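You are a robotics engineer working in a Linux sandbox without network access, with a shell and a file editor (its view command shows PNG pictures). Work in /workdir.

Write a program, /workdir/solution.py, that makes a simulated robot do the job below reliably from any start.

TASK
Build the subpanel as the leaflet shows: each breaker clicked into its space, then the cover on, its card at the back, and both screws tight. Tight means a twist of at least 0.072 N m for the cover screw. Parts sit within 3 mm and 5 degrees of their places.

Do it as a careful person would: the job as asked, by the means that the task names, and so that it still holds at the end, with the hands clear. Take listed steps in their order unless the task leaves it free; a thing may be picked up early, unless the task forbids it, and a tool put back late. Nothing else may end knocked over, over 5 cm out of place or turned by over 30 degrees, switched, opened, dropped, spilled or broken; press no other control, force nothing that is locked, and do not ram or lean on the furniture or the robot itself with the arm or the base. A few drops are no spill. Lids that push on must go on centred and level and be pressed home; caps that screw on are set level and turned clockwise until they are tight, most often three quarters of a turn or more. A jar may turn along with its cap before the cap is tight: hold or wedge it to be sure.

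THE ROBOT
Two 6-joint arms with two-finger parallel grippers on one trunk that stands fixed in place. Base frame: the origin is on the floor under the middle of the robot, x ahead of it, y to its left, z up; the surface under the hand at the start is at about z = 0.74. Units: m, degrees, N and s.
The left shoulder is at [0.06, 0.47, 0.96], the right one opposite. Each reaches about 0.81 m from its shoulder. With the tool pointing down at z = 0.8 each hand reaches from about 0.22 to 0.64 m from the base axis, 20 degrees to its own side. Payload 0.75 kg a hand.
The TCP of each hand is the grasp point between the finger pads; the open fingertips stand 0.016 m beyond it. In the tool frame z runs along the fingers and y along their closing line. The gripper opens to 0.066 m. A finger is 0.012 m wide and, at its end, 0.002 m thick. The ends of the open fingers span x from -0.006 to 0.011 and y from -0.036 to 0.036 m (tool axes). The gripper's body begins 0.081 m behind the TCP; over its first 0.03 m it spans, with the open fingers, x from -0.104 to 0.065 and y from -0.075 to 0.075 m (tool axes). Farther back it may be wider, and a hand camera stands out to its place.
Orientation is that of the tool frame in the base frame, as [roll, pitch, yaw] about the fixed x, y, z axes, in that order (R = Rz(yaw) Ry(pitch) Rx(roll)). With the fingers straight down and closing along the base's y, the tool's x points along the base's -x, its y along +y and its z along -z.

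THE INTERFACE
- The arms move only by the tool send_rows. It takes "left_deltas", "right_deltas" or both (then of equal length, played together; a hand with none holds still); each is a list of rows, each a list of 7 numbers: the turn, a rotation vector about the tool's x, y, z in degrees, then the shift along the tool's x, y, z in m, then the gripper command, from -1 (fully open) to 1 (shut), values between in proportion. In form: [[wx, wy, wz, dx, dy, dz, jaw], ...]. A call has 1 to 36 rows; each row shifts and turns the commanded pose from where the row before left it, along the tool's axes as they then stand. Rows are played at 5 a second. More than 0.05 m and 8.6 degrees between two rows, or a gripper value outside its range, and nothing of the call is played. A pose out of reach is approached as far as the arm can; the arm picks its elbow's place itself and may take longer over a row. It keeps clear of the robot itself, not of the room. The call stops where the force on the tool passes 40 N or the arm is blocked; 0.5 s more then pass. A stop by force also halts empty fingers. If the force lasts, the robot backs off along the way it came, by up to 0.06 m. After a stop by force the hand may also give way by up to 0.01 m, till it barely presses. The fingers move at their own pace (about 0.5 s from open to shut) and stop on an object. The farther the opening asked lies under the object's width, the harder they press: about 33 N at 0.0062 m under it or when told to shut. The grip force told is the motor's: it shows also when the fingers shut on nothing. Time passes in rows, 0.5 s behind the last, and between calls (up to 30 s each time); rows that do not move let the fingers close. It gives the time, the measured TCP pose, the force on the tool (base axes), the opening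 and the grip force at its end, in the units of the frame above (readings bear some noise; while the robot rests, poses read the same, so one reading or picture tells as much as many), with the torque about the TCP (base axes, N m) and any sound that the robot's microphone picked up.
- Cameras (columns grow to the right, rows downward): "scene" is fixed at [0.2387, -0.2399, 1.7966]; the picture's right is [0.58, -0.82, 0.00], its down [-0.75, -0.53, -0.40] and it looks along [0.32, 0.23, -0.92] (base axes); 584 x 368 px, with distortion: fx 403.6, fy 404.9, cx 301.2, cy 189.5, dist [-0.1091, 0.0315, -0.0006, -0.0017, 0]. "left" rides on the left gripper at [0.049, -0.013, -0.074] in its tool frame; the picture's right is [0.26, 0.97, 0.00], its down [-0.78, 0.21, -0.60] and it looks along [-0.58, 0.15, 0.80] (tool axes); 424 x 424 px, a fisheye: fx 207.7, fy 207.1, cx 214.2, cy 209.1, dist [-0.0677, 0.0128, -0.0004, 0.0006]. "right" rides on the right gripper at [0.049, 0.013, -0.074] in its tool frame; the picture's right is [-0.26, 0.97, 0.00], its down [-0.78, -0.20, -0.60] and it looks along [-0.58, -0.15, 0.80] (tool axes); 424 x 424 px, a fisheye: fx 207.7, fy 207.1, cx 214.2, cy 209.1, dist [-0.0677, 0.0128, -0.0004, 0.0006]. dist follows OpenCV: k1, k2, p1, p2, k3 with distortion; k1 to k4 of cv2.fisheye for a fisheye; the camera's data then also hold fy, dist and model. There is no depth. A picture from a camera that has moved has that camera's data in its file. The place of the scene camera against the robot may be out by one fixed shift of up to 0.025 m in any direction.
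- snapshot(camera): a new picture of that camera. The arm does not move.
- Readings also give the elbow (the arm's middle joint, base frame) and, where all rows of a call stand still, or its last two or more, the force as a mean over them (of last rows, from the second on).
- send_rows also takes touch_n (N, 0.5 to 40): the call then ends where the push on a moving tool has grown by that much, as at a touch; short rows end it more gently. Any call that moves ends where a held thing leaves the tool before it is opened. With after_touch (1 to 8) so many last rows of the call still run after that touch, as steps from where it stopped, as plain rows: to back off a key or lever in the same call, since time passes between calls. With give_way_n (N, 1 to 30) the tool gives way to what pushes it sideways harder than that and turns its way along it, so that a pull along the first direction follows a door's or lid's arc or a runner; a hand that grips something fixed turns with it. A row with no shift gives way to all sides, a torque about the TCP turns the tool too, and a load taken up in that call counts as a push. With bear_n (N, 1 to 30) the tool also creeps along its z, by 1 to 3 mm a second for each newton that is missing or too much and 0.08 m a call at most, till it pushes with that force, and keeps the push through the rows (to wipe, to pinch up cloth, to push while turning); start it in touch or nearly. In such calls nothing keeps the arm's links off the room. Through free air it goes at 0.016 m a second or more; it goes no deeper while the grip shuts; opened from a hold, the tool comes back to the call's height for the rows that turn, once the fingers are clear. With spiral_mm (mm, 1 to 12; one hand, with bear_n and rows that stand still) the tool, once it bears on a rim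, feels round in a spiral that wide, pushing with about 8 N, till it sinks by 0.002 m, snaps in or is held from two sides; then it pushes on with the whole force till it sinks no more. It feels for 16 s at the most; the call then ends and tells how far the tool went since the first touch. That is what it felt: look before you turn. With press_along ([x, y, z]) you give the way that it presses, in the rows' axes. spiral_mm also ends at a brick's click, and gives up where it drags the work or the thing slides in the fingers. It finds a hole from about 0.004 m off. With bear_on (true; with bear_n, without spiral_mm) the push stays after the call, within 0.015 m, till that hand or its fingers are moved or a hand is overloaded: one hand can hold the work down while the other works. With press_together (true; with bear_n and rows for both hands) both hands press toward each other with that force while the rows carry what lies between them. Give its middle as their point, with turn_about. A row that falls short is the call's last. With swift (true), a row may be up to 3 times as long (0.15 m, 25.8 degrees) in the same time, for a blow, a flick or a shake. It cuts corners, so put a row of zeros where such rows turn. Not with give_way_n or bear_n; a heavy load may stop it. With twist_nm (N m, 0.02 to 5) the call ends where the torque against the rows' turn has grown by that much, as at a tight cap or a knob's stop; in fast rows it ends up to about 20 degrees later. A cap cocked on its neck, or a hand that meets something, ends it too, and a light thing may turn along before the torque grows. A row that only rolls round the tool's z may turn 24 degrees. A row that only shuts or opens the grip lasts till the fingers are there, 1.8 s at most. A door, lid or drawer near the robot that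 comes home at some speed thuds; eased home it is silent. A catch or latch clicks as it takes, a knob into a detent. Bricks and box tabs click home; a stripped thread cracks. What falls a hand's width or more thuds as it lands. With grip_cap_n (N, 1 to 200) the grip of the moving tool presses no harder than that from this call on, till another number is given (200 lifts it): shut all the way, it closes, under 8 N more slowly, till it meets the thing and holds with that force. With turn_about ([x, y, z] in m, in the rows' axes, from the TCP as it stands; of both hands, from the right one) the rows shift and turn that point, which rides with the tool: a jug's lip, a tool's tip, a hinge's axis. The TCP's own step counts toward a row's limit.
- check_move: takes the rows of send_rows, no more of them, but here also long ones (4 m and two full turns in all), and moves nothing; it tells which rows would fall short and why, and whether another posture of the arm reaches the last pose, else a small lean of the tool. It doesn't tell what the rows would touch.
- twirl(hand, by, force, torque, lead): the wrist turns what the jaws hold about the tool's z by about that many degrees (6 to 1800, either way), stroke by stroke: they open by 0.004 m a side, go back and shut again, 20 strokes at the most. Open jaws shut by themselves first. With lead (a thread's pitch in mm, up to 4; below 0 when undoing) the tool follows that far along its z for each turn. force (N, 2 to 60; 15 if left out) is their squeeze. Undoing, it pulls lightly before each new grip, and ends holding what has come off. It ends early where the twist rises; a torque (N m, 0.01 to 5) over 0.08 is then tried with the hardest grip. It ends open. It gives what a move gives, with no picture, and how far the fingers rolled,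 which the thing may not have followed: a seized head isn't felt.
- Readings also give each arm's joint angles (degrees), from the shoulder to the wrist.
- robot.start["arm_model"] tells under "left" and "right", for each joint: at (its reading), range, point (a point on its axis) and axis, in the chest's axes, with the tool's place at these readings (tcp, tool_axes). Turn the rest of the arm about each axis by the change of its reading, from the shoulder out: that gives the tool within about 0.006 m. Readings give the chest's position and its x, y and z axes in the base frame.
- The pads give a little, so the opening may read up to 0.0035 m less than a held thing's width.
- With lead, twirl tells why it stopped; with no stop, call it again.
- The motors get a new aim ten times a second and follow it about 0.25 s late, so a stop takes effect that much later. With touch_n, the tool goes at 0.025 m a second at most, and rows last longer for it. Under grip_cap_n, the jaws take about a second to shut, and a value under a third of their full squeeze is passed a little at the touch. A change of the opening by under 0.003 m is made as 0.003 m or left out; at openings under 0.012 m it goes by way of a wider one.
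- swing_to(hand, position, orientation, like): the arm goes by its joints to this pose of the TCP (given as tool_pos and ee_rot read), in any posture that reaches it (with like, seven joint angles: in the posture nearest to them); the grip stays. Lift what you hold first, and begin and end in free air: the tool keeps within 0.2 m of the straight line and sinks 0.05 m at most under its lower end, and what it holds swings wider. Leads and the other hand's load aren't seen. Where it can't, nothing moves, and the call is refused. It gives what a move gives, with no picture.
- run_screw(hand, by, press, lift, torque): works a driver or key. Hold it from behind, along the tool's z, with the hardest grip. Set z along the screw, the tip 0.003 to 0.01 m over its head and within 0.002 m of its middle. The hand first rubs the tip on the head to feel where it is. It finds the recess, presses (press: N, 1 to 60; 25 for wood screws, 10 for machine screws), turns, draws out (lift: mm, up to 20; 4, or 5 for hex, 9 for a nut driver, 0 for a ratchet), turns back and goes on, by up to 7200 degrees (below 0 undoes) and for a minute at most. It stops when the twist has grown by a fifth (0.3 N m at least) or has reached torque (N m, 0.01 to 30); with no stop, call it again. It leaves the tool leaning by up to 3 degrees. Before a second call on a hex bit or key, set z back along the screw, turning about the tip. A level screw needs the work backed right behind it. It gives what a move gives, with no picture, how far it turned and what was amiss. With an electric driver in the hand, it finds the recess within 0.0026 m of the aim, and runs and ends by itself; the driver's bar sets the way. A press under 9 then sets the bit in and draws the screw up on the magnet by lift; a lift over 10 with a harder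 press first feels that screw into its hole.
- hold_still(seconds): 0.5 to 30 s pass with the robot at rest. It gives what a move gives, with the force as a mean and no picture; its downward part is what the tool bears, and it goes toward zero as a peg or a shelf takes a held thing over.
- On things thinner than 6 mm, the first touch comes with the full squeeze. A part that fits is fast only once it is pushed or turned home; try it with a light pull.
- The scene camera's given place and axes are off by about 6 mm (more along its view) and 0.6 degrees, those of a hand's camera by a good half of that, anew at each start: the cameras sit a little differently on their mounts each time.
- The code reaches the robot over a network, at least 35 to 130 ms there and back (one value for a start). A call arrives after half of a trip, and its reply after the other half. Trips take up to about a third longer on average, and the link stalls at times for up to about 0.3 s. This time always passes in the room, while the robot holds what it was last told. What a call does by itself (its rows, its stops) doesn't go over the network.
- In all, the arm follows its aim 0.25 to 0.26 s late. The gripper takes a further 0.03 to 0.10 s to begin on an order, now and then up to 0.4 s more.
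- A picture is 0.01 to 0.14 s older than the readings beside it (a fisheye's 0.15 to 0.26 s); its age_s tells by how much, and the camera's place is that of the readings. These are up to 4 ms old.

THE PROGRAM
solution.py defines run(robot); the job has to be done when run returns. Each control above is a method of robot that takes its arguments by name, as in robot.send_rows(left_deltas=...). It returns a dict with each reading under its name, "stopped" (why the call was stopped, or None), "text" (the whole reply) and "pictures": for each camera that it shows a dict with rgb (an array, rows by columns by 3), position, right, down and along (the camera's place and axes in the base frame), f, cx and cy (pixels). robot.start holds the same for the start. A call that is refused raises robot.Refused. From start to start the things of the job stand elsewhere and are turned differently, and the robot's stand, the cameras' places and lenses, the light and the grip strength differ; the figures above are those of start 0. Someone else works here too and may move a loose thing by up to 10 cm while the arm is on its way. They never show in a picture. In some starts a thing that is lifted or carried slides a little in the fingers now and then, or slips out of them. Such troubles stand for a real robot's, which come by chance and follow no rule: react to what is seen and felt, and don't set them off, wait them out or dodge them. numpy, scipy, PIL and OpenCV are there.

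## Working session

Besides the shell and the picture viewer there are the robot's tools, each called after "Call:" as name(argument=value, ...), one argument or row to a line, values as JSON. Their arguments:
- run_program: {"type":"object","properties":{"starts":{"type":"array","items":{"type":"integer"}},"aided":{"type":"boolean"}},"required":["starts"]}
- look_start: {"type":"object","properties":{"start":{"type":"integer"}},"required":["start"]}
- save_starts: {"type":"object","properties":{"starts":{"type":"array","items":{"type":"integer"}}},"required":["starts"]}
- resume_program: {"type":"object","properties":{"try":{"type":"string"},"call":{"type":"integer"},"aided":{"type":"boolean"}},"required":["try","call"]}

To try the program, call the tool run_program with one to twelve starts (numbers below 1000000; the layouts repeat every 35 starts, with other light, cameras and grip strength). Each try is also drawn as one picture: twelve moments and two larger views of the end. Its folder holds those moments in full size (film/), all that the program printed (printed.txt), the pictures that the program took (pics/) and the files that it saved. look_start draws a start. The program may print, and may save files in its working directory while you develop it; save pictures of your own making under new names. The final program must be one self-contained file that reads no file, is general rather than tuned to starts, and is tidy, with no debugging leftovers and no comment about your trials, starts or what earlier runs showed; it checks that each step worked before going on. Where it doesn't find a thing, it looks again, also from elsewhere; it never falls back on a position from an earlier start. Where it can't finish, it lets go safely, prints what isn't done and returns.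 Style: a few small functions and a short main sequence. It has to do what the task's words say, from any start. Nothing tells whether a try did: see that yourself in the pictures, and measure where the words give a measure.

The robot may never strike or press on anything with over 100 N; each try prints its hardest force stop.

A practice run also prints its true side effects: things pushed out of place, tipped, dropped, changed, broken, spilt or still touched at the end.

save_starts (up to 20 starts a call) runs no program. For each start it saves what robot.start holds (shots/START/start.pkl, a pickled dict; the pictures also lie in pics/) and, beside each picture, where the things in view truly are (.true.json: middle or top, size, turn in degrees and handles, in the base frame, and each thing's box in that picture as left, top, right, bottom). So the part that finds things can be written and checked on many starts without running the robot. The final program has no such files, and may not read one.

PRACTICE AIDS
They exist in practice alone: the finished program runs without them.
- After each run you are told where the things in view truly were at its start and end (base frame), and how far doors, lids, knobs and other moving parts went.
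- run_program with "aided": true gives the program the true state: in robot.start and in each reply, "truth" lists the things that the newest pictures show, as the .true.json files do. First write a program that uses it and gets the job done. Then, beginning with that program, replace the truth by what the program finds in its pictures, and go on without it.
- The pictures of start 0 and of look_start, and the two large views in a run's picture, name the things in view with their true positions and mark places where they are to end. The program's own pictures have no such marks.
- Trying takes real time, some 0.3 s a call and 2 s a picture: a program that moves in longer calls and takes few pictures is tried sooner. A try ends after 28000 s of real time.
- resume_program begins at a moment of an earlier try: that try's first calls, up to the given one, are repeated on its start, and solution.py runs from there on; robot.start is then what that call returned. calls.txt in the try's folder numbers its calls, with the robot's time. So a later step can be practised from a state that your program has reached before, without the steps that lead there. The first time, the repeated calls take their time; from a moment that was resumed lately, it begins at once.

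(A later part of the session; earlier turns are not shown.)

```bash
cd /workdir; ls; wc -l src/*.py
```

```text
S.py
__pycache__
build.py
dev.py
dims.py
ds.py
dv.py
errfit.py
errfit2.py
ex.py
gt.py
layouts.py
lg.sh
lib.py
log.txt
lr.sh
mont.py
pics
plan_all.sh
runs
sd.py
sfm.py
shots
solution.py
src
start0
survey_only.py
sv.py
t1.py
t2.py
t_cal.py
t_conf.py
t_f.py
t_find.py
t_h.py
t_l.py
t_lag.py
t_lag2.py
t_lag3.py
t_lag4.py
t_plan.py
t_s.py
t_slip.py
t_v.py
t_v2.py
t_why.py
top.py
tr.py
up.py
v
vw.py
zv.py
  194 src/a_geom.py
  153 src/b_arm.py
  113 src/c_calib.py
  151 src/d_shapes.py
   84 src/e_fit.py
  225 src/f_find.py
  175 src/g_plan.py
  253 src/h_act.py
  164 src/i_arrange.py
   76 src/j_breakers.py
  136 src/k_cover.py
  125 src/l_screws.py
    7 src/z_dev.py
 1856 total
```

```bash
cd /workdir; cat src/a_geom.py src/b_arm.py
```

```text
import collections
import contextlib
import copy
import functools
import itertools

import cv2
import numpy as np
from scipy.spatial import ConvexHull
from scipy.spatial.transform import Rotation

inv, norm = np.linalg.inv, np.linalg.norm
X, Y, Z = np.eye(3)
BENCH = 0.74
HANDS = ("left", "right")


# ---------------------------------------------------------------- frames

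def rot(axis, degrees):
    x, y, z = axis
    c, s = np.cos(np.radians(degrees)), np.sin(np.radians(degrees))
    cross = np.array([[0, -z, y], [z, 0, -x], [-y, x, 0]])
    return np.eye(3) + s * cross + (1 - c) * cross @ cross


def turn(vector):
    """The rotation for a rotation vector in degrees."""
    angle = norm(vector)
    return rot(np.asarray(vector) / angle, angle) if angle > 1e-9 else np.eye(3)


def rotvec(R):
    return Rotation.from_matrix(R[:3, :3]).as_rotvec(degrees=True)


def frame(R=np.eye(3), p=(0, 0, 0)):
    M = np.eye(4)
    M[:3, :3], M[:3, 3] = R, p
    return M


def shift(x, y, z):
    return frame(p=(x, y, z))


def apply(M, points):
    return np.asarray(points) @ M[:3, :3].T + M[:3, 3]


def unit(v):
    return v / norm(v, axis=-1, keepdims=True)


def wrap(degrees):
    return (degrees + 180) % 360 - 180


def heading(v):
    return np.degrees(np.arctan2(v[1], v[0]))


def gap(A, B):
    """Shift (m) and turn (degrees) that take frame A to frame B, in base axes."""
    return np.r_[B[:3, 3] - A[:3, 3], rotvec(B[:3, :3] @ A[:3, :3].T)]


def lifted(M, height):
    return shift(0, 0, height) @ M


def levelled(M, height):
    return frame(rot(Z, heading(M[:3, 0])), [*M[:2, 3], height])


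def nudged(M, step):
    return frame(turn(step[3:]) @ M[:3, :3], M[:3, 3] + step[:3])


# ---------------------------------------------------------------- arm kinematics

SHOULDER = {"left": np.array([0.06, 0.47, 0.96]), "right": np.array([0.06, -0.47, 0.96])}
UPPER, FORE, WRIST = np.array([0.0595, 0, 0.3]), 0.3, 0.1997
DOWN = np.diag([-1.0, 1.0, -1.0])


def links(hand, q):
    """Elbow, wrist and tool frame for six joint angles."""
    R = rot(Z, q[0]) @ rot(Y, q[1])
    elbow = SHOULDER[hand] + R @ UPPER
    R = R @ rot(Y, q[2])
    wrist = elbow + FORE * R[:, 2]
    R = R @ rot(Z, q[3]) @ rot(Y, q[4]) @ rot(Z, q[5])
    return elbow, wrist, frame(R, wrist + WRIST * R[:, 2])


def forward(hand, q):
    return links(hand, q)[2]


def stretch(hand, M):
    return norm(M[:3, 3] - WRIST * M[:3, 2] - SHOULDER[hand])


def inverse(hand, M):
    """Joint angles for a tool frame, elbow up and wrist bent downward."""
    w = M[:3, 3] - WRIST * M[:3, 2] - SHOULDER[hand]
    upper, offset = norm(UPPER), np.arctan2(UPPER[0], UPPER[2])
    bend = np.arccos(np.clip((w @ w - upper ** 2 - FORE ** 2) / (2 * upper * FORE), -1, 1))
    lift = np.arctan2(norm(w[:2]), w[2]) - np.arctan2(FORE * np.sin(bend), upper + FORE * np.cos(bend))
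    q = np.array([heading(w), np.degrees(lift - offset), np.degrees(bend + offset)])
    R = (rot(Z, q[0]) @ rot(Y, q[1] + q[2])).T @ M[:3, :3]
    return np.r_[q, heading(R[:, 2]), np.degrees(np.arccos(np.clip(R[2, 2], -1, 1))),
                 heading([-R[2, 0], R[2, 1]])]


def pointing(hand, p, lean=0, side=0, roll=0):
    """A tool frame at p that points down, leaning away from the shoulder and sideways."""
    away = heading(np.asarray(p) - SHOULDER[hand])
    return frame(rot(Z, away) @ rot(Y, -lean) @ rot(X, side) @ DOWN @ rot(Z, roll), p)


# ---------------------------------------------------------------- pictures

class View:
    """A hand camera's picture with the camera's frame (x right, y down, z along the view)."""

    def __init__(self, picture, hand, q, opening):
        self.rgb, self.hand, self.q, self.opening = picture["rgb"], hand, q, opening
        self.focal = np.array([picture["f"], picture["fy"]])
        self.centre = np.array([picture["cx"], picture["cy"]])
        self.dist = picture["dist"]
        self.camera = self.tool = None

    def tones(self):
        """The picture's tones, balanced so that its wood looks as usual."""
        wood = self.rgb[wooden(self.rgb)]
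        usual = wood[wood.sum(1) >= np.median(wood.sum(1))] if len(wood) > 2000 else [PAINTS["wood"]]
        return tone(self.rgb * (PAINTS["wood"] / np.median(usual, axis=0)))

    def clear(self):
        """Where the picture shows the room and not the hand."""
        rays = self.rays(np.stack(np.meshgrid(*[np.arange(1.5, n, 4) for n in self.rgb.shape[1::-1]]), -1))
        clear = trace(self, rays.reshape(-1, 3), [])[1].reshape(rays.shape[:2]) != HIDDEN
        return cv2.resize(cv2.erode(clear.astype(np.uint8), np.ones((3, 3))), self.rgb.shape[1::-1])

    def metal(self):
        """How much less warm than the wood around it each pixel is, from 0 to 1."""
        rgb = cv2.GaussianBlur(self.rgb, (0, 0), 0.6).astype(np.float32)
        warmth = (rgb[..., 0] - rgb[..., 2]) / (rgb.sum(-1) + 10)
        usual = cv2.medianBlur(np.uint8(np.clip(warmth * 500, 10, 255)), 41) / 500
        return np.float32(np.clip((0.85 - warmth / usual) / 0.5, 0, 1))

    def bent(self, angle):
        k, a2 = self.dist, angle * angle
        return 1 + a2 * (k[0] + a2 * (k[1] + a2 * (k[2] + a2 * k[3])))

    def pixels(self, points):
        c = (points - self.camera[:3, 3]) @ self.camera[:3, :3]
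        r = np.hypot(c[..., 0], c[..., 1]) + 1e-12
        angle = np.arctan2(r, c[..., 2])
        scale = angle * self.bent(np.minimum(angle, 1.5)) / r
        return c[..., :2] * scale[..., None] * self.focal + self.centre

    def rays(self, pixels):
        xy = (pixels - self.centre) / self.focal
        r = angle = norm(xy, axis=-1, keepdims=True) + 1e-12
        for _ in range(8):
            angle = r / self.bent(angle)
        return np.concatenate([xy / r * np.sin(angle), np.cos(angle)], -1) @ self.camera[:3, :3].T

    def on_plane(self, pixels, height):
        d = self.rays(pixels)
        return self.camera[:3, 3] + d * (height - self.camera[2, 3]) / np.minimum(d[..., 2:], -1e-3)


def camera_frame(picture):
    axes = np.array([picture["right"], picture["down"], picture["along"]]).T
    return frame(Rotation.from_matrix(axes).as_matrix(), picture["position"])


def sample(image, pixels, method=cv2.INTER_LINEAR):
    uv = np.asarray(pixels, np.float32)
    values = cv2.remap(image, uv.reshape(-1, uv.shape[-2] if uv.ndim > 2 else 1, 2), None, method)
    return values.reshape(uv.shape[:-1] + image.shape[2:])


def grid(x0, x1, y0, y1, cell, height=BENCH):
    x, y = np.meshgrid(np.arange(x0, x1, cell), np.arange(y0, y1, cell), indexing="ij")
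    return np.stack([x, y, np.full_like(x, height)], -1)



# ---------------------------------------------------------------- arm control

OPEN = 0.066
POSE_WEIGHT = np.array([1000, 1000, 700, 0.5, 0.5, 0.6])
JOINT_SETS = np.array(list(itertools.product((0.0, 1.0), repeat=6)))[1:]
COMPLIANCE = np.array([0.3, 0.16, 0.14, 1.0, 1.0, 1.0])
JOINT_JUMP = np.array([0.06, 0.12, 0.14, 0.17, 0.25, 0.2])


def read_pose(reply, hand):
    angles = Rotation.from_euler("xyz", reply[hand + "_ee_rot"], degrees=True)
    return frame(angles.as_matrix(), reply[hand + "_tool_pos"])


def read_joints(reply, hand):
    return inverse(hand, read_pose(reply, hand))


def lag(hand, q, side, load):
    """How far a joint's command has to lead it, against gravity and friction, when it turns to that side."""
    elbow, wrist, tool = links(hand, q)
    out = rot(Z, q[0])[:, 0]
    masses = np.array([0.3 * SHOULDER[hand] + 0.7 * elbow, 0.45 * elbow + 0.55 * wrist,
                       wrist + 0.075 * tool[:3, 2]]) @ out
    shoulder = np.array([7.5, 7.5, 7.5 + 2 * load]) @ (masses - SHOULDER[hand] @ out)
    forearm = 7.5 * np.sum(masses[1:] - elbow @ out)
    sag = np.array([0, -0.18 * shoulder, -0.12 * forearm, 0, 0, 0])
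    return sag + side * np.array([0.2, 0.54 + 0.085 * abs(shoulder), 0.48, 0.26, 0.28, 0.24])


def between(A, B, step=0.01, degrees=3):
    """Frames on the straight way from A to B."""
    way = gap(A, B)
    count = int(max(norm(way[:3]) / step, norm(way[3:]) / degrees)) + 1
    return [nudged(A, way * k / count) for k in range(1, count + 1)]


class Arm:
    """One arm: `tool` is its true tool frame, `q` its joints as read and `command` what its motors were told."""

    def __init__(self, robot, hand):
        self.robot, self.hand, self.jaw, self.load, self.snaps, self.holding = robot, hand, -1.0, 0.0, 0, None
        self.mount = inv(read_pose(robot.start, hand)) @ camera_frame(robot.start["pictures"][hand])
        self.error, self.bias, self.side = np.zeros(12), np.zeros(6), np.ones(6)
        self.read(robot.start)
        self.command, self.unsure, self.parked, self.blocked = self.q, True, False, []

    def read(self, reply):
        self.reply = reply
        self.snaps += "snap" in reply["text"]
        self.q = read_joints(reply, self.hand)
        self.opening = reply[self.hand + "_width"]
        self.force = np.array(reply[self.hand + "_contact_force"])

    @property
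    def tool(self):
        return forward(self.hand, self.q + self.error[:6])

    def joints_for(self, M):
        return inverse(self.hand, M) - self.error[:6]

    def sync(self):
        """Sets the command outright, after a call that has changed it by an unknown amount."""
        self.command, self.unsure = self.q + lag(self.hand, self.q, self.side, self.load) + self.bias, False
        M = forward(self.hand, self.command)
        angles = Rotation.from_matrix(M[:3, :3]).as_euler("xyz", degrees=True)
        mirror = [-1, 1, 1, 1, -1, 1, -1] if self.hand == "left" else 1
        self.read(self.robot.swing_to(hand=self.hand, position=M[:3, 3].tolist(), orientation=angles.tolist(),
                                      like=(np.insert(self.command, 2, 0) * mirror).tolist()))

    def send(self, commands, **options):
        """Plays joint commands as rows; False if the call was stopped."""
        rows, last = [], forward(self.hand, self.command)
        for q in commands:
            for M in between(last, forward(self.hand, q), 0.048, 8.4):
                step, last = inv(last) @ M, M
                rows.append((np.r_[rotvec(step), step[:3, 3], self.jaw].tolist(), M))
        for first in range(0, len(rows), 36):
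            steps, frames = zip(*rows[first:first + 36])
            self.read(self.robot.send_rows(**{self.hand + "_deltas": list(steps)}, **options))
            self.command = inverse(self.hand, frames[-1])
            if self.reply["stopped"] or "out of reach" in self.reply["text"]:
                self.command = self.q + lag(self.hand, self.q, self.side, self.load) + self.bias
                self.unsure = True
                return False
        return True

    def follow(self, path, extra=0.0, free=True, **options):
        """Takes the joints along a path. In free air it also learns what is left of their lag."""
        commands, at, run = [self.command], self.q.copy(), np.zeros(6)
        for q in path:
            moving = abs(q - at) > 0.04
            side = np.where(moving, np.sign(q - at), self.side)
            run = run * (side == self.side) + moving * abs(q - at)
            at, self.side = np.where(moving, q, at), side
            commands.append(np.where(moving, q + lag(self.hand, q, side, self.load) + self.bias + extra, commands[-1]))
        done = self.send(commands[1:] + commands[-1:] * 2, **options)
        if done and free:
            self.bias += np.where(run > 0.5, 0.45, 0) * np.clip(at - self.q, -1, 1)
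        return done

    def line(self, M, step=0.01, **options):
        return self.follow([self.joints_for(F) for F in between(self.tool, M, step, 300 * step)], **options)

    def jacobian(self):
        """The tool's shift (m) and turn for a degree of each joint."""
        return np.array([gap(self.tool, forward(self.hand, self.q + self.error[:6] + d)) for d in np.eye(6) * 0.01]).T * 100

    def press(self, path, force):
        """Aims at tool frames one after the other while it leans on with a force."""
        torque, commands, last = np.degrees(force @ self.jacobian()[:3]), [], self.q
        for M in path:
            q = self.joints_for(M)
            side = np.where(abs(q - last) > 0.1, np.sign(q - last), np.clip(torque, -1, 1))
            commands.append(q + lag(self.hand, q, side, self.load) + self.bias + COMPLIANCE * torque)
            last = q
        return self.send(commands + commands[-1:] * 2)

    def settle(self, M, within=0.8, tries=8):
        """Brings the tool to within so many mm of a frame, turning as few of the sticky joints as will do."""
        extra = np.zeros(6)
        for _ in range(tries):
            miss = gap(self.tool, M) * POSE_WEIGHT
            if norm(miss[:2]) < within and abs(miss[2]) < 1.5 * within and norm(miss[3:]) < max(0.8, within / 2):
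                break
            J = self.jacobian() * POSE_WEIGHT[:, None]
            steps = np.linalg.pinv(J * JOINT_SETS[:, None, :]) @ miss
            cost = ((steps @ J.T - miss) ** 2).sum(1) + JOINT_SETS @ (JOINT_JUMP * norm(J, axis=0)) ** 2
            goal = self.q + steps[cost.argmin()]
            self.follow([goal], extra, free=False)
            extra += 0.6 * (goal - self.q) * JOINT_SETS[cost.argmin()]
        return norm(gap(self.tool, M)[:3]) * 1000

    def grip(self, opening, **options):
        self.jaw = 1 - 2 * opening / OPEN
        self.send([self.command] * 2, **options)
        return self.opening

    def picture(self):
        return self.robot.snapshot(camera=self.hand)["pictures"][self.hand]

    def view(self, picture):
        view = View(picture, self.hand, inverse(self.hand, camera_frame(picture) @ inv(self.mount)), self.opening)
        posed(view, self.mount, self.error)
        return view

    def rest(self):
        self.send([self.command] * 3)

    def look(self):
        return self.view(self.picture())
```

```bash
cd /workdir; cat src/c_calib.py src/d_shapes.py src/e_fit.py
```

```text
# ---------------------------------------------------------------- calibration on the bench's grain

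AREA = (0.22, 0.90, -0.72, 0.62)


def wooden(rgb):
    r, g, b = np.moveaxis(cv2.GaussianBlur(rgb, (0, 0), 1.0).astype(np.float32) + 1, -1, 0)
    return (r > 1.2 * b) & (g > 1.1 * b) & (r < 1.6 * g) & (r > 35)


def grain(view, cell):
    """The bench as this view shows it from above: fine contrast, and where that is bare wood."""
    points = grid(*AREA, cell).astype(np.float32)
    uv = view.pixels(points)
    rgb = sample(view.rgb, uv, cv2.INTER_CUBIC)
    away = points - view.camera[:3, 3]
    near = np.hypot(away[..., 0], away[..., 1]) < -1.5 * away[..., 2]
    wood = cv2.morphologyEx(wooden(rgb).astype(np.uint8), cv2.MORPH_CLOSE, np.ones((5, 5)))
    wood &= near & (norm(uv - view.centre, axis=-1) < 203)
    wood = cv2.erode(wood, np.ones((7, 7))).astype(np.float32)
    grey = np.log(rgb.sum(-1, dtype=np.float32) + 20)
    smooth = cv2.GaussianBlur(grey * wood, (0, 0), 4) / (cv2.GaussianBlur(wood, (0, 0), 4) + 1e-3)
    return (cv2.GaussianBlur(grey, (0, 0), 0.8) - smooth) * wood, wood


def matched_patches(first, second, reach, step, half=18):
    """Yields a patch's cell in the first map, its cell in the second and the match's weight."""
    edge = half + reach
    both = cv2.blur(first[1] * second[1], (2 * half, 2 * half))
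    for i, j in np.argwhere(both[edge:-edge:step, edge:-edge:step] > 0.8) * step + edge:
        score = cv2.matchTemplate(second[0][i - edge:i + edge + 1, j - edge:j + edge + 1],
                                  first[0][i - half:i + half + 1, j - half:j + half + 1],
                                  cv2.TM_CCORR_NORMED)
        a, b = np.unravel_index(score.argmax(), score.shape)
        if score[a, b] < 0.6 or min(a, b) == 0 or max(a, b) == 2 * reach:
            continue
        n = score[a - 1:a + 2, b - 1:b + 2].astype(float)
        mixed = (n[0, 2] + n[2, 0] - n[2, 2] - n[0, 0]) / 4
        bend = np.array([[2 * n[1, 1] - n[2, 1] - n[0, 1], mixed], [mixed, 2 * n[1, 1] - n[1, 2] - n[1, 0]]])
        sharp, axes = np.linalg.eigh(bend)
        if sharp[0] > 1e-4:
            fine = np.linalg.solve(bend, [n[2, 1] - n[0, 1], n[1, 2] - n[1, 0]]) / 2
            if norm(fine) < 2:
                yield (i, j), fine + (i + a - reach, j + b - reach), (axes * np.sqrt(sharp / 0.1)).T


def grain_matches(views, cell, reach, step):
    """Pairs of rays, in their cameras' axes, that meet on the bench."""
    maps = [grain(view, cell) for view in views]
    found = []
    for i, j in itertools.combinations(range(len(views)), 2):
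        for a, b, weight in matched_patches(maps[i], maps[j], reach, step):
            ends = [np.array([AREA[0] + u * cell, AREA[2] + v * cell, BENCH]) for u, v in (a, b)]
            found.append((i, j, apply(inv(views[i].camera), ends[0]), apply(inv(views[j].camera), ends[1]),
                          weight / cell))
    return [np.array(column) for column in zip(*found)]


def bench_hits(cameras, rays):
    """Where rays meet the bench, and how that moves with a camera's shift and turn."""
    d = np.einsum("nij,nj->ni", cameras[:, :3, :3], rays)
    v = d * ((BENCH - cameras[:, 2, 3]) / d[:, 2])[:, None]
    slide = np.eye(3) - d[:, :, None] / d[:, 2, None, None] * Z
    swing = np.radians(np.cross(np.eye(3), v[:, None, :]).transpose(0, 2, 1))
    return (cameras[:, :3, 3] + v)[:, :2], np.concatenate([slide, slide @ swing], 2)[:, :2]


def posed(view, mount, error):
    """Sets a view's frames from six joint offsets and the mount's shift and turn."""
    view.tool = forward(view.hand, view.q + error[:6])
    view.camera = view.tool @ nudged(mount, error[6:])
    return view.camera


def fit_errors(views, mounts, errors, matches, spread):
    """Refines both arms' errors; each view may also stray a little on its own."""
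    first, second, rays1, rays2, weight = matches
    count = 24 + 6 * len(views)
    expected = np.r_[np.tile([3.0] * 6 + [0.003] * 3 + [0.4] * 3, 2),
                     np.tile([0.0003] * 3 + [0.08] * 3, len(views))]
    x = np.r_[errors["left"], errors["right"], np.zeros(count - 24)]
    for tolerance in spread * np.array([10, 7, 5, 3, 2, 1.5, 1, 1, 1]):
        cameras, chain = [], np.zeros((len(views), 6, count))
        for n, view in enumerate(views):
            at = 12 * HANDS.index(view.hand)
            camera = posed(view, mounts[view.hand], x[at:at + 12])
            for k, step in enumerate(np.eye(12) * 1e-4):
                chain[n, :, at + k] = gap(camera, posed(view, mounts[view.hand], x[at:at + 12] + step)) * 1e4
            chain[n, :, 24 + 6 * n:30 + 6 * n] = np.eye(6)
            cameras.append(nudged(camera, x[24 + 6 * n:30 + 6 * n]))
        cameras = np.array(cameras)
        (p1, move1), (p2, move2) = bench_hits(cameras[first], rays1), bench_hits(cameras[second], rays2)
        miss = np.einsum("nij,nj->ni", weight, p1 - p2)
        trust = 1 / (1 + (miss ** 2).sum(1) / tolerance ** 2) / tolerance
        J = (weight @ (move1 @ chain[first] - move2 @ chain[second]) * trust[:, None, None]).reshape(-1, count)
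        x -= np.linalg.solve(J.T @ J + np.diag(expected ** -2.0),
                             J.T @ (miss * trust[:, None]).ravel() + x / expected ** 2)
    errors.update(left=x[:12], right=x[12:24])
    agreeing = norm(miss, axis=1) < 2 * spread
    return np.bincount(np.r_[first[agreeing], second[agreeing]], minlength=len(views))


def calibrate(views, mounts, errors):
    """Finds the joint offsets and camera mounts; returns each view's count of agreeing matches."""
    for cell, reach, step, spread in ((0.002, 24, 16, 1), (0.002, 8, 16, 0.5), (0.00125, 4, 24, 0.4)):
        for view in views:
            posed(view, mounts[view.hand], errors[view.hand])
        support = fit_errors(views, mounts, errors, grain_matches(views, cell, reach, step), spread)
    for view in views:
        posed(view, mounts[view.hand], errors[view.hand])
    return support



# ---------------------------------------------------------------- shapes (sizes in mm; x to the back, y to the left)

PAINTS = {"wood": (190, 160, 110), "dark": (59, 57, 52), "white": (207, 200, 174), "steel": (145, 146, 137),
          "floor": (70, 65, 55), "black": (27, 24, 21), "metal": (105, 100, 90), "copper": (110, 65, 35),
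          "orange": (209, 122, 63), "red": (170, 62, 54), "blue": (62, 95, 145), "yellow": (175, 132, 40),
          "green": (54, 109, 61), "pine": (200, 155, 95)}
PAINT = {name: number for number, name in enumerate(PAINTS)}
HIDDEN = len(PAINTS)
MURKY = [PAINT["dark"], PAINT["floor"], PAINT["black"]]


def block(paint, x, y, z):
    """A box; each extent is a pair of limits or a half size."""
    return paint, list(itertools.product(*[(-e, e) if np.isscalar(e) else e for e in (x, y, z)]))


def rod(paint, radii, heights, y=0):
    angles = np.radians(np.arange(0, 360, 30))
    return paint, [(r * np.cos(a), y + r * np.sin(a), z) for a in angles for r, z in np.broadcast(radii, heights)]


class Solid:
    """A union of convex parts, with points along their edges."""

    def __init__(self, parts, spacing=3):
        self.parts, planes, points, tangents = parts, [], [], []
        for _, corners in parts:
            hull = ConvexHull(np.array(corners) / 1000)
            planes.append(np.unique(hull.equations.round(6) + 0.0, axis=0))
            for facet, (others, ends) in enumerate(zip(hull.neighbors, hull.simplices)):
                for k, other in enumerate(others):
                    if other > facet and hull.equations[facet, :3] @ hull.equations[other, :3] < 0.999:
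                        a, b = hull.points[np.delete(ends, k)]
                        count = max(1, round(1000 * norm(b - a) / spacing))
                        points.append(a + (b - a) * (np.arange(count)[:, None] + 0.5) / count)
                        tangents.append(np.tile(unit(b - a), (count, 1)))
        self.planes = np.vstack(planes)
        self.starts = np.cumsum([0] + [len(p) for p in planes[:-1]])
        self.paints = np.array([PAINT.get(paint, HIDDEN) for paint, _ in parts])
        self.corners = np.vstack([corners for _, corners in parts]) / 1000
        self.middle = (self.corners.min(0) + self.corners.max(0)) / 2
        self.half = self.corners.max(0) - self.middle
        self.radius = norm(self.corners - self.middle, axis=1).max()
        outside = self.distance(np.vstack(points)) > -1e-4
        self.points, self.tangents = np.vstack(points)[outside], np.vstack(tangents)[outside]
        mix = np.random.default_rng(0).dirichlet
        self.inner = np.vstack([mix(np.full(len(corners), 2 / len(corners)), 40) @ corners for _, corners in parts]) / 1000
        self.shell = np.vstack([self.corners, self.points[::max(1, round(12 / spacing))]])

    def distance(self, points):
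        heights = points @ self.planes[:, :3].T + self.planes[:, 3]
        return np.maximum.reduceat(heights, self.starts, axis=1).min(1)

    def cast(self, origins, rays):
        """How far each ray goes till it hits, and the paint there."""
        speed = rays @ self.planes[:, :3].T + 1e-12
        t = -(origins @ self.planes[:, :3].T + self.planes[:, 3]) / speed
        enter = np.maximum.reduceat(np.where(speed < 0, t, 0), self.starts, axis=1)
        leave = np.minimum.reduceat(np.where(speed > 0, t, np.inf), self.starts, axis=1)
        enter[enter >= leave] = np.inf
        return enter.min(1), self.paints[enter.argmin(1)]


def breaker_solid(colour):
    w = 25 if colour == "green" else 12.3
    return Solid([block("dark", 35.5, w - 2, (0, 14)), block("dark", 37.1, w, (14, 58.5)),
                  block("dark", 21.5, w - 0.2, (58.5, 70.6)), block("white", 20.6, w + 0.2, (23.5, 48.8)),
                  block(colour, (-16.7, -3.6), w - 3.5, (70.6, 81)), block(colour, (23.1, 36.7), w - 1.6, (57, 58.8))])


BOSS, RIM, SHEET = 122, 74, 11.5
SPACES = 25.4 * (3.5 - np.arange(8))
BOX = Solid([block("floor", 79, 134, (0, 3)), block("black", 40.3, 104, (3, 18.5))]
            + [block("steel", (77.2 * s, 79.7 * s), 134.5, (0, RIM)) for s in (1, -1)]
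            + [block("steel", 79.7, (132 * s, 134.5 * s), (0, RIM)) for s in (1, -1)]
            + [rod("steel", 10.2, (RIM - 3, RIM), y=BOSS * s) for s in (1, -1)]
            + [rod("dark", 2, (RIM - 3, RIM + 0.1), y=BOSS * s) for s in (1, -1)]
            + [block("copper", (15.3, 30.2), (y - 2.3, y + 2.3), (17, 24)) for y in SPACES], 4)
COVER = Solid([block("steel", (23 * s, 83.2 * s), 138.4, (9.6, SHEET)) for s in (1, -1)]
              + [block("steel", 24, (102.2 * s, 138.4 * s), (9.6, SHEET)) for s in (1, -1)]
              + [block("steel", (81.5 * s, 83.2 * s), 138.4, (0, 9.6)) for s in (1, -1)]
              + [block("steel", 83.2, (136.7 * s, 138.4 * s), (0, 9.6)) for s in (1, -1)]
              + [block("white", (29.9, 66.3), 102.2, (10, SHEET + 0.2)),
                 block("orange", (-66.3, -36.8), (-110, -50.4), (10, SHEET + 0.2)),
                 block("dark", (-54.9, -44.3), 21, (SHEET, 31.5))]
              + [block("dark", 3, (BOSS * s - 3, BOSS * s + 3), (10, SHEET + 0.1)) for s in (1, -1)], 4)
SCREW = Solid([rod("metal", 2, (0, 18.5)), rod("metal", 4.3, (18.5, 22))], 1)
SCREW_FILL = np.array([point for point in itertools.product(np.arange(-3.5, 4), np.arange(-3.5, 4), np.arange(1, 22, 2))
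                       if np.hypot(*point[:2]) < (4.3 if point[2] > 18.5 else 2)]) / 1000
HOLDER = Solid([block("pine", 19, 40, (0, 19))] + [rod("dark", 2, (15, 19.1), y=20 * s) for s in (1, -1)])
DRIVER = Solid([rod("metal", 2.8, (-102, -11)), rod("orange", (8, 12.5, 11.5), (-11, -3, 14)),
                rod("dark", (11.5, 15, 15.7), (14, 38, 83)), rod("orange", (15.7, 15.5, 10), (83, 95, 102))], 5)
LEAFLET = Solid([("white", [(x, y, z) for x, z in ((0, 0), (0, 3), (190, 265), (193, 0)) for y in (-210, 210)])], 10)
STAND = Solid([block("stand", (-100, 185), 700, (700, 860))], 40)
COLOURS = ("green", "red", "blue", "yellow")
SOLIDS = {"box": BOX, "cover": COVER, "driver": DRIVER, "leaflet": LEAFLET, "screw": SCREW,
          **{colour: breaker_solid(colour) for colour in COLOURS}}


def finger_parts(opening, grown=0.0):
    sections = ((16.5 + grown, 6, 2), (-50, 30, 24), (-75, 30, 24))
    return [("hand", [(3 + a * (half + grown), s * (opening / 2 + b), z) for z, half, thick in sections
                      for a in (1, -1) for b in (-grown, thick + grown)]) for s in (1, -1)]


@functools.lru_cache(None)
def fingers(opening):
    """What the fingers may hide, in the tool frame."""
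    return Solid(finger_parts(opening, 1.5), 20)


@functools.lru_cache(None)
def hand_solid(opening):
    """The fingers as they are and the rest of the hand with 5 mm to spare, in the tool frame."""
    housing = [(x, y, z) for x, z in ((-110, -112), (-99, -87), (-70, -83), (-35, -90), (-35, -130), (-82, -142))
               for y in (-27, 27)]
    return Solid(finger_parts(opening) + [block("hand", (-40, 38), 80, (-130, -72)), ("hand", housing),
                                          block("hand", (30, 70), 32, (-115, -70)),
                                          block("hand", 42, 42, (-240, -130))], 9)


class Thing:
    def __init__(self, name, solid, pose):
        self.name, self.solid, self.pose = name, solid, pose

    @property
    def middle(self):
        return apply(self.pose, self.solid.middle)

    @property
    def lowest(self):
        return (self.solid.corners @ self.pose[2, :3]).min() + self.pose[2, 3]

    def at(self, pose):
        return Thing(self.name, self.solid, pose)

    def room(self, others, enough=0.03):
        """The least distance to any of the others, up to `enough`."""
        for other in others:
            if norm(self.middle - other.middle) < self.solid.radius + other.solid.radius + enough:
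                for a, b in ((self, other), (other, self)):
                    points = apply(inv(b.pose) @ a.pose, a.solid.shell)
                    points = points[(abs(points - b.solid.middle) < b.solid.half + enough).all(1)]
                    enough = min(enough, b.solid.distance(points).min()) if len(points) else enough
        return enough


def hand_at(M, opening):
    return Thing("hand", hand_solid(round(opening * 1000)), M)


# ---------------------------------------------------------------- fitting shapes to pictures

TONE = np.array([[1 / 3, 1 / 3, 1 / 3], [2, 0, -2], [-1, 2, -1]], np.float32).T
ON_BENCH = np.array([0.02, 0.02, 0.0004, 0.3, 0.3, 20])
LYING = np.array([0.003, 0.003, 1e-5, 0.01, 0.01, 10])
IN_HAND = np.array([0.004, 0.0008, 0.004, 1, 8, 1])


def tone(rgb):
    """Log brightness and two log colour contrasts."""
    return np.log(np.asarray(rgb, np.float32) + 20) @ TONE


TONES = tone(list(PAINTS.values()) + [(0, 0, 0)])


def trace(view, rays, things):
    """Depth, paint and owner (-1: the bench) of what these rays of a view should meet."""
    eye = view.camera[:3, 3]
    depth = (BENCH - eye[2]) / np.minimum(rays[:, 2], -1e-3)
    x, y, _ = (eye + rays * depth[:, None]).T
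    paint = np.where((x > 0.18) & (x < 1.1) & (y > -0.85) & (y < 0.75), PAINT["wood"], HIDDEN)
    owner = np.full(len(rays), -1)
    for number, thing in enumerate(things + [Thing("hand", fingers(round(view.opening * 1000)), view.tool)]):
        near = np.flatnonzero(norm(np.cross(rays, thing.middle - eye), axis=1) < thing.solid.radius)
        if len(near):
            t, hit = thing.solid.cast(apply(inv(thing.pose), eye), rays[near] @ thing.pose[:3, :3])
            first = t < depth[near]
            depth[near[first]], paint[near[first]], owner[near[first]] = t[first], hit[first], number
    paint[(rays @ view.camera[:3, 2] < 0.53) | (rays @ view.tool[:3, 2] < 0.25)] = HIDDEN
    return depth, paint, owner


def outline(thing, view, others):
    """The thing's edge points where the paint changes in this view: points, normals in the picture, contrasts."""
    points, tangents = apply(thing.pose, thing.solid.points), thing.solid.tangents @ thing.pose[:3, :3].T
    away = points - view.camera[:3, 3]
    across = np.cross(unit(away), tangents)
    (d1, p1, o1), (d2, p2, o2) = (trace(view, unit(away + s * unit(across)), [thing] + others) for s in (1e-4, -1e-4))
    keep = (p1 != p2) & (np.maximum(p1, p2) < HIDDEN) & (abs(np.minimum(d1, d2) - norm(away, axis=1)) < 0.002)
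    keep &= ((o1 == 0) | (o2 == 0)) & (norm(across, axis=1) > 0.3) & ~(np.isin(p1, MURKY) & np.isin(p2, MURKY))
    uv = view.pixels(points[keep])
    along = unit(view.pixels(points[keep] + 1e-4 * tangents[keep]) - uv)
    side = view.pixels(points[keep] + 1e-4 * across[keep]) - uv
    return points[keep], unit(side - along * (side * along).sum(1, keepdims=True)), (TONES[p1] - TONES[p2])[keep]


def edge_strength(view, uv, normals, contrasts, offsets):
    """How much of the expected contrast shows at each offset along each normal."""
    steps = np.arange(offsets[0] - 3, offsets[-1] + 3.1, 0.5)
    profile = sample(view.tones, uv[:, None] + steps[:, None] * normals[:, None])
    profile = np.einsum("nkc,nc->nk", profile, contrasts) / ((contrasts ** 2).sum(1, keepdims=True) + 0.05)
    kernel = (steps[:, None] - offsets) * np.exp(-(steps[:, None] - offsets) ** 2 / 2)
    return np.clip(profile @ (2.6 * kernel / abs(kernel).sum(0)), 0, 1.5)


def refine(thing, views, others=(), loose=ON_BENCH, about=None, reach=(10, 4, 3)):
    """Moves a thing's pose till its edges lie on those in the views; gives the share of them that was found."""
    about = shift(*thing.middle) if about is None else about
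    start, x, found = inv(about) @ thing.pose, np.zeros(6), np.zeros(1)
    others = [other for other in others if other is not thing]
    for pixels in reach:
        offsets, strength, J = np.arange(-pixels, pixels + 0.1, 0.5), [], []
        for view in views:
            points, normals, contrasts = outline(thing, view, others)
            if len(points) > 3:
                uv, own = view.pixels(points), apply(inv(thing.pose), points)
                strength.append(edge_strength(view, uv, normals, contrasts, offsets))
                moved = [view.pixels(apply(about @ nudged(np.eye(4), x + d) @ start, own)) for d in np.eye(6) * 1e-4]
                J.append(((moved - uv) * normals).sum(2).T * 1e4)
        if not J:
            return 0.0
        strength, J, dx = np.vstack(strength) ** 2, np.vstack(J), np.zeros(6)
        for width in np.geomspace(pixels / 2, 1, 14):
            belief = strength * np.exp(-((offsets - (J @ dx)[:, None]) / width) ** 2 / 2)
            found = belief.sum(1) / (belief.sum(1) + 0.4)
            weighted = J.T * found * min(1, 60 / len(J)) / width ** 2 * 4
            dx = np.linalg.solve(weighted @ J + np.diag(loose ** -2.0),
                                 weighted @ (belief @ offsets / (belief.sum(1) + 1e-9)) - x / loose ** 2)
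        x = x + dx
        thing.pose = about @ nudged(np.eye(4), x) @ start
    return found.mean()
```

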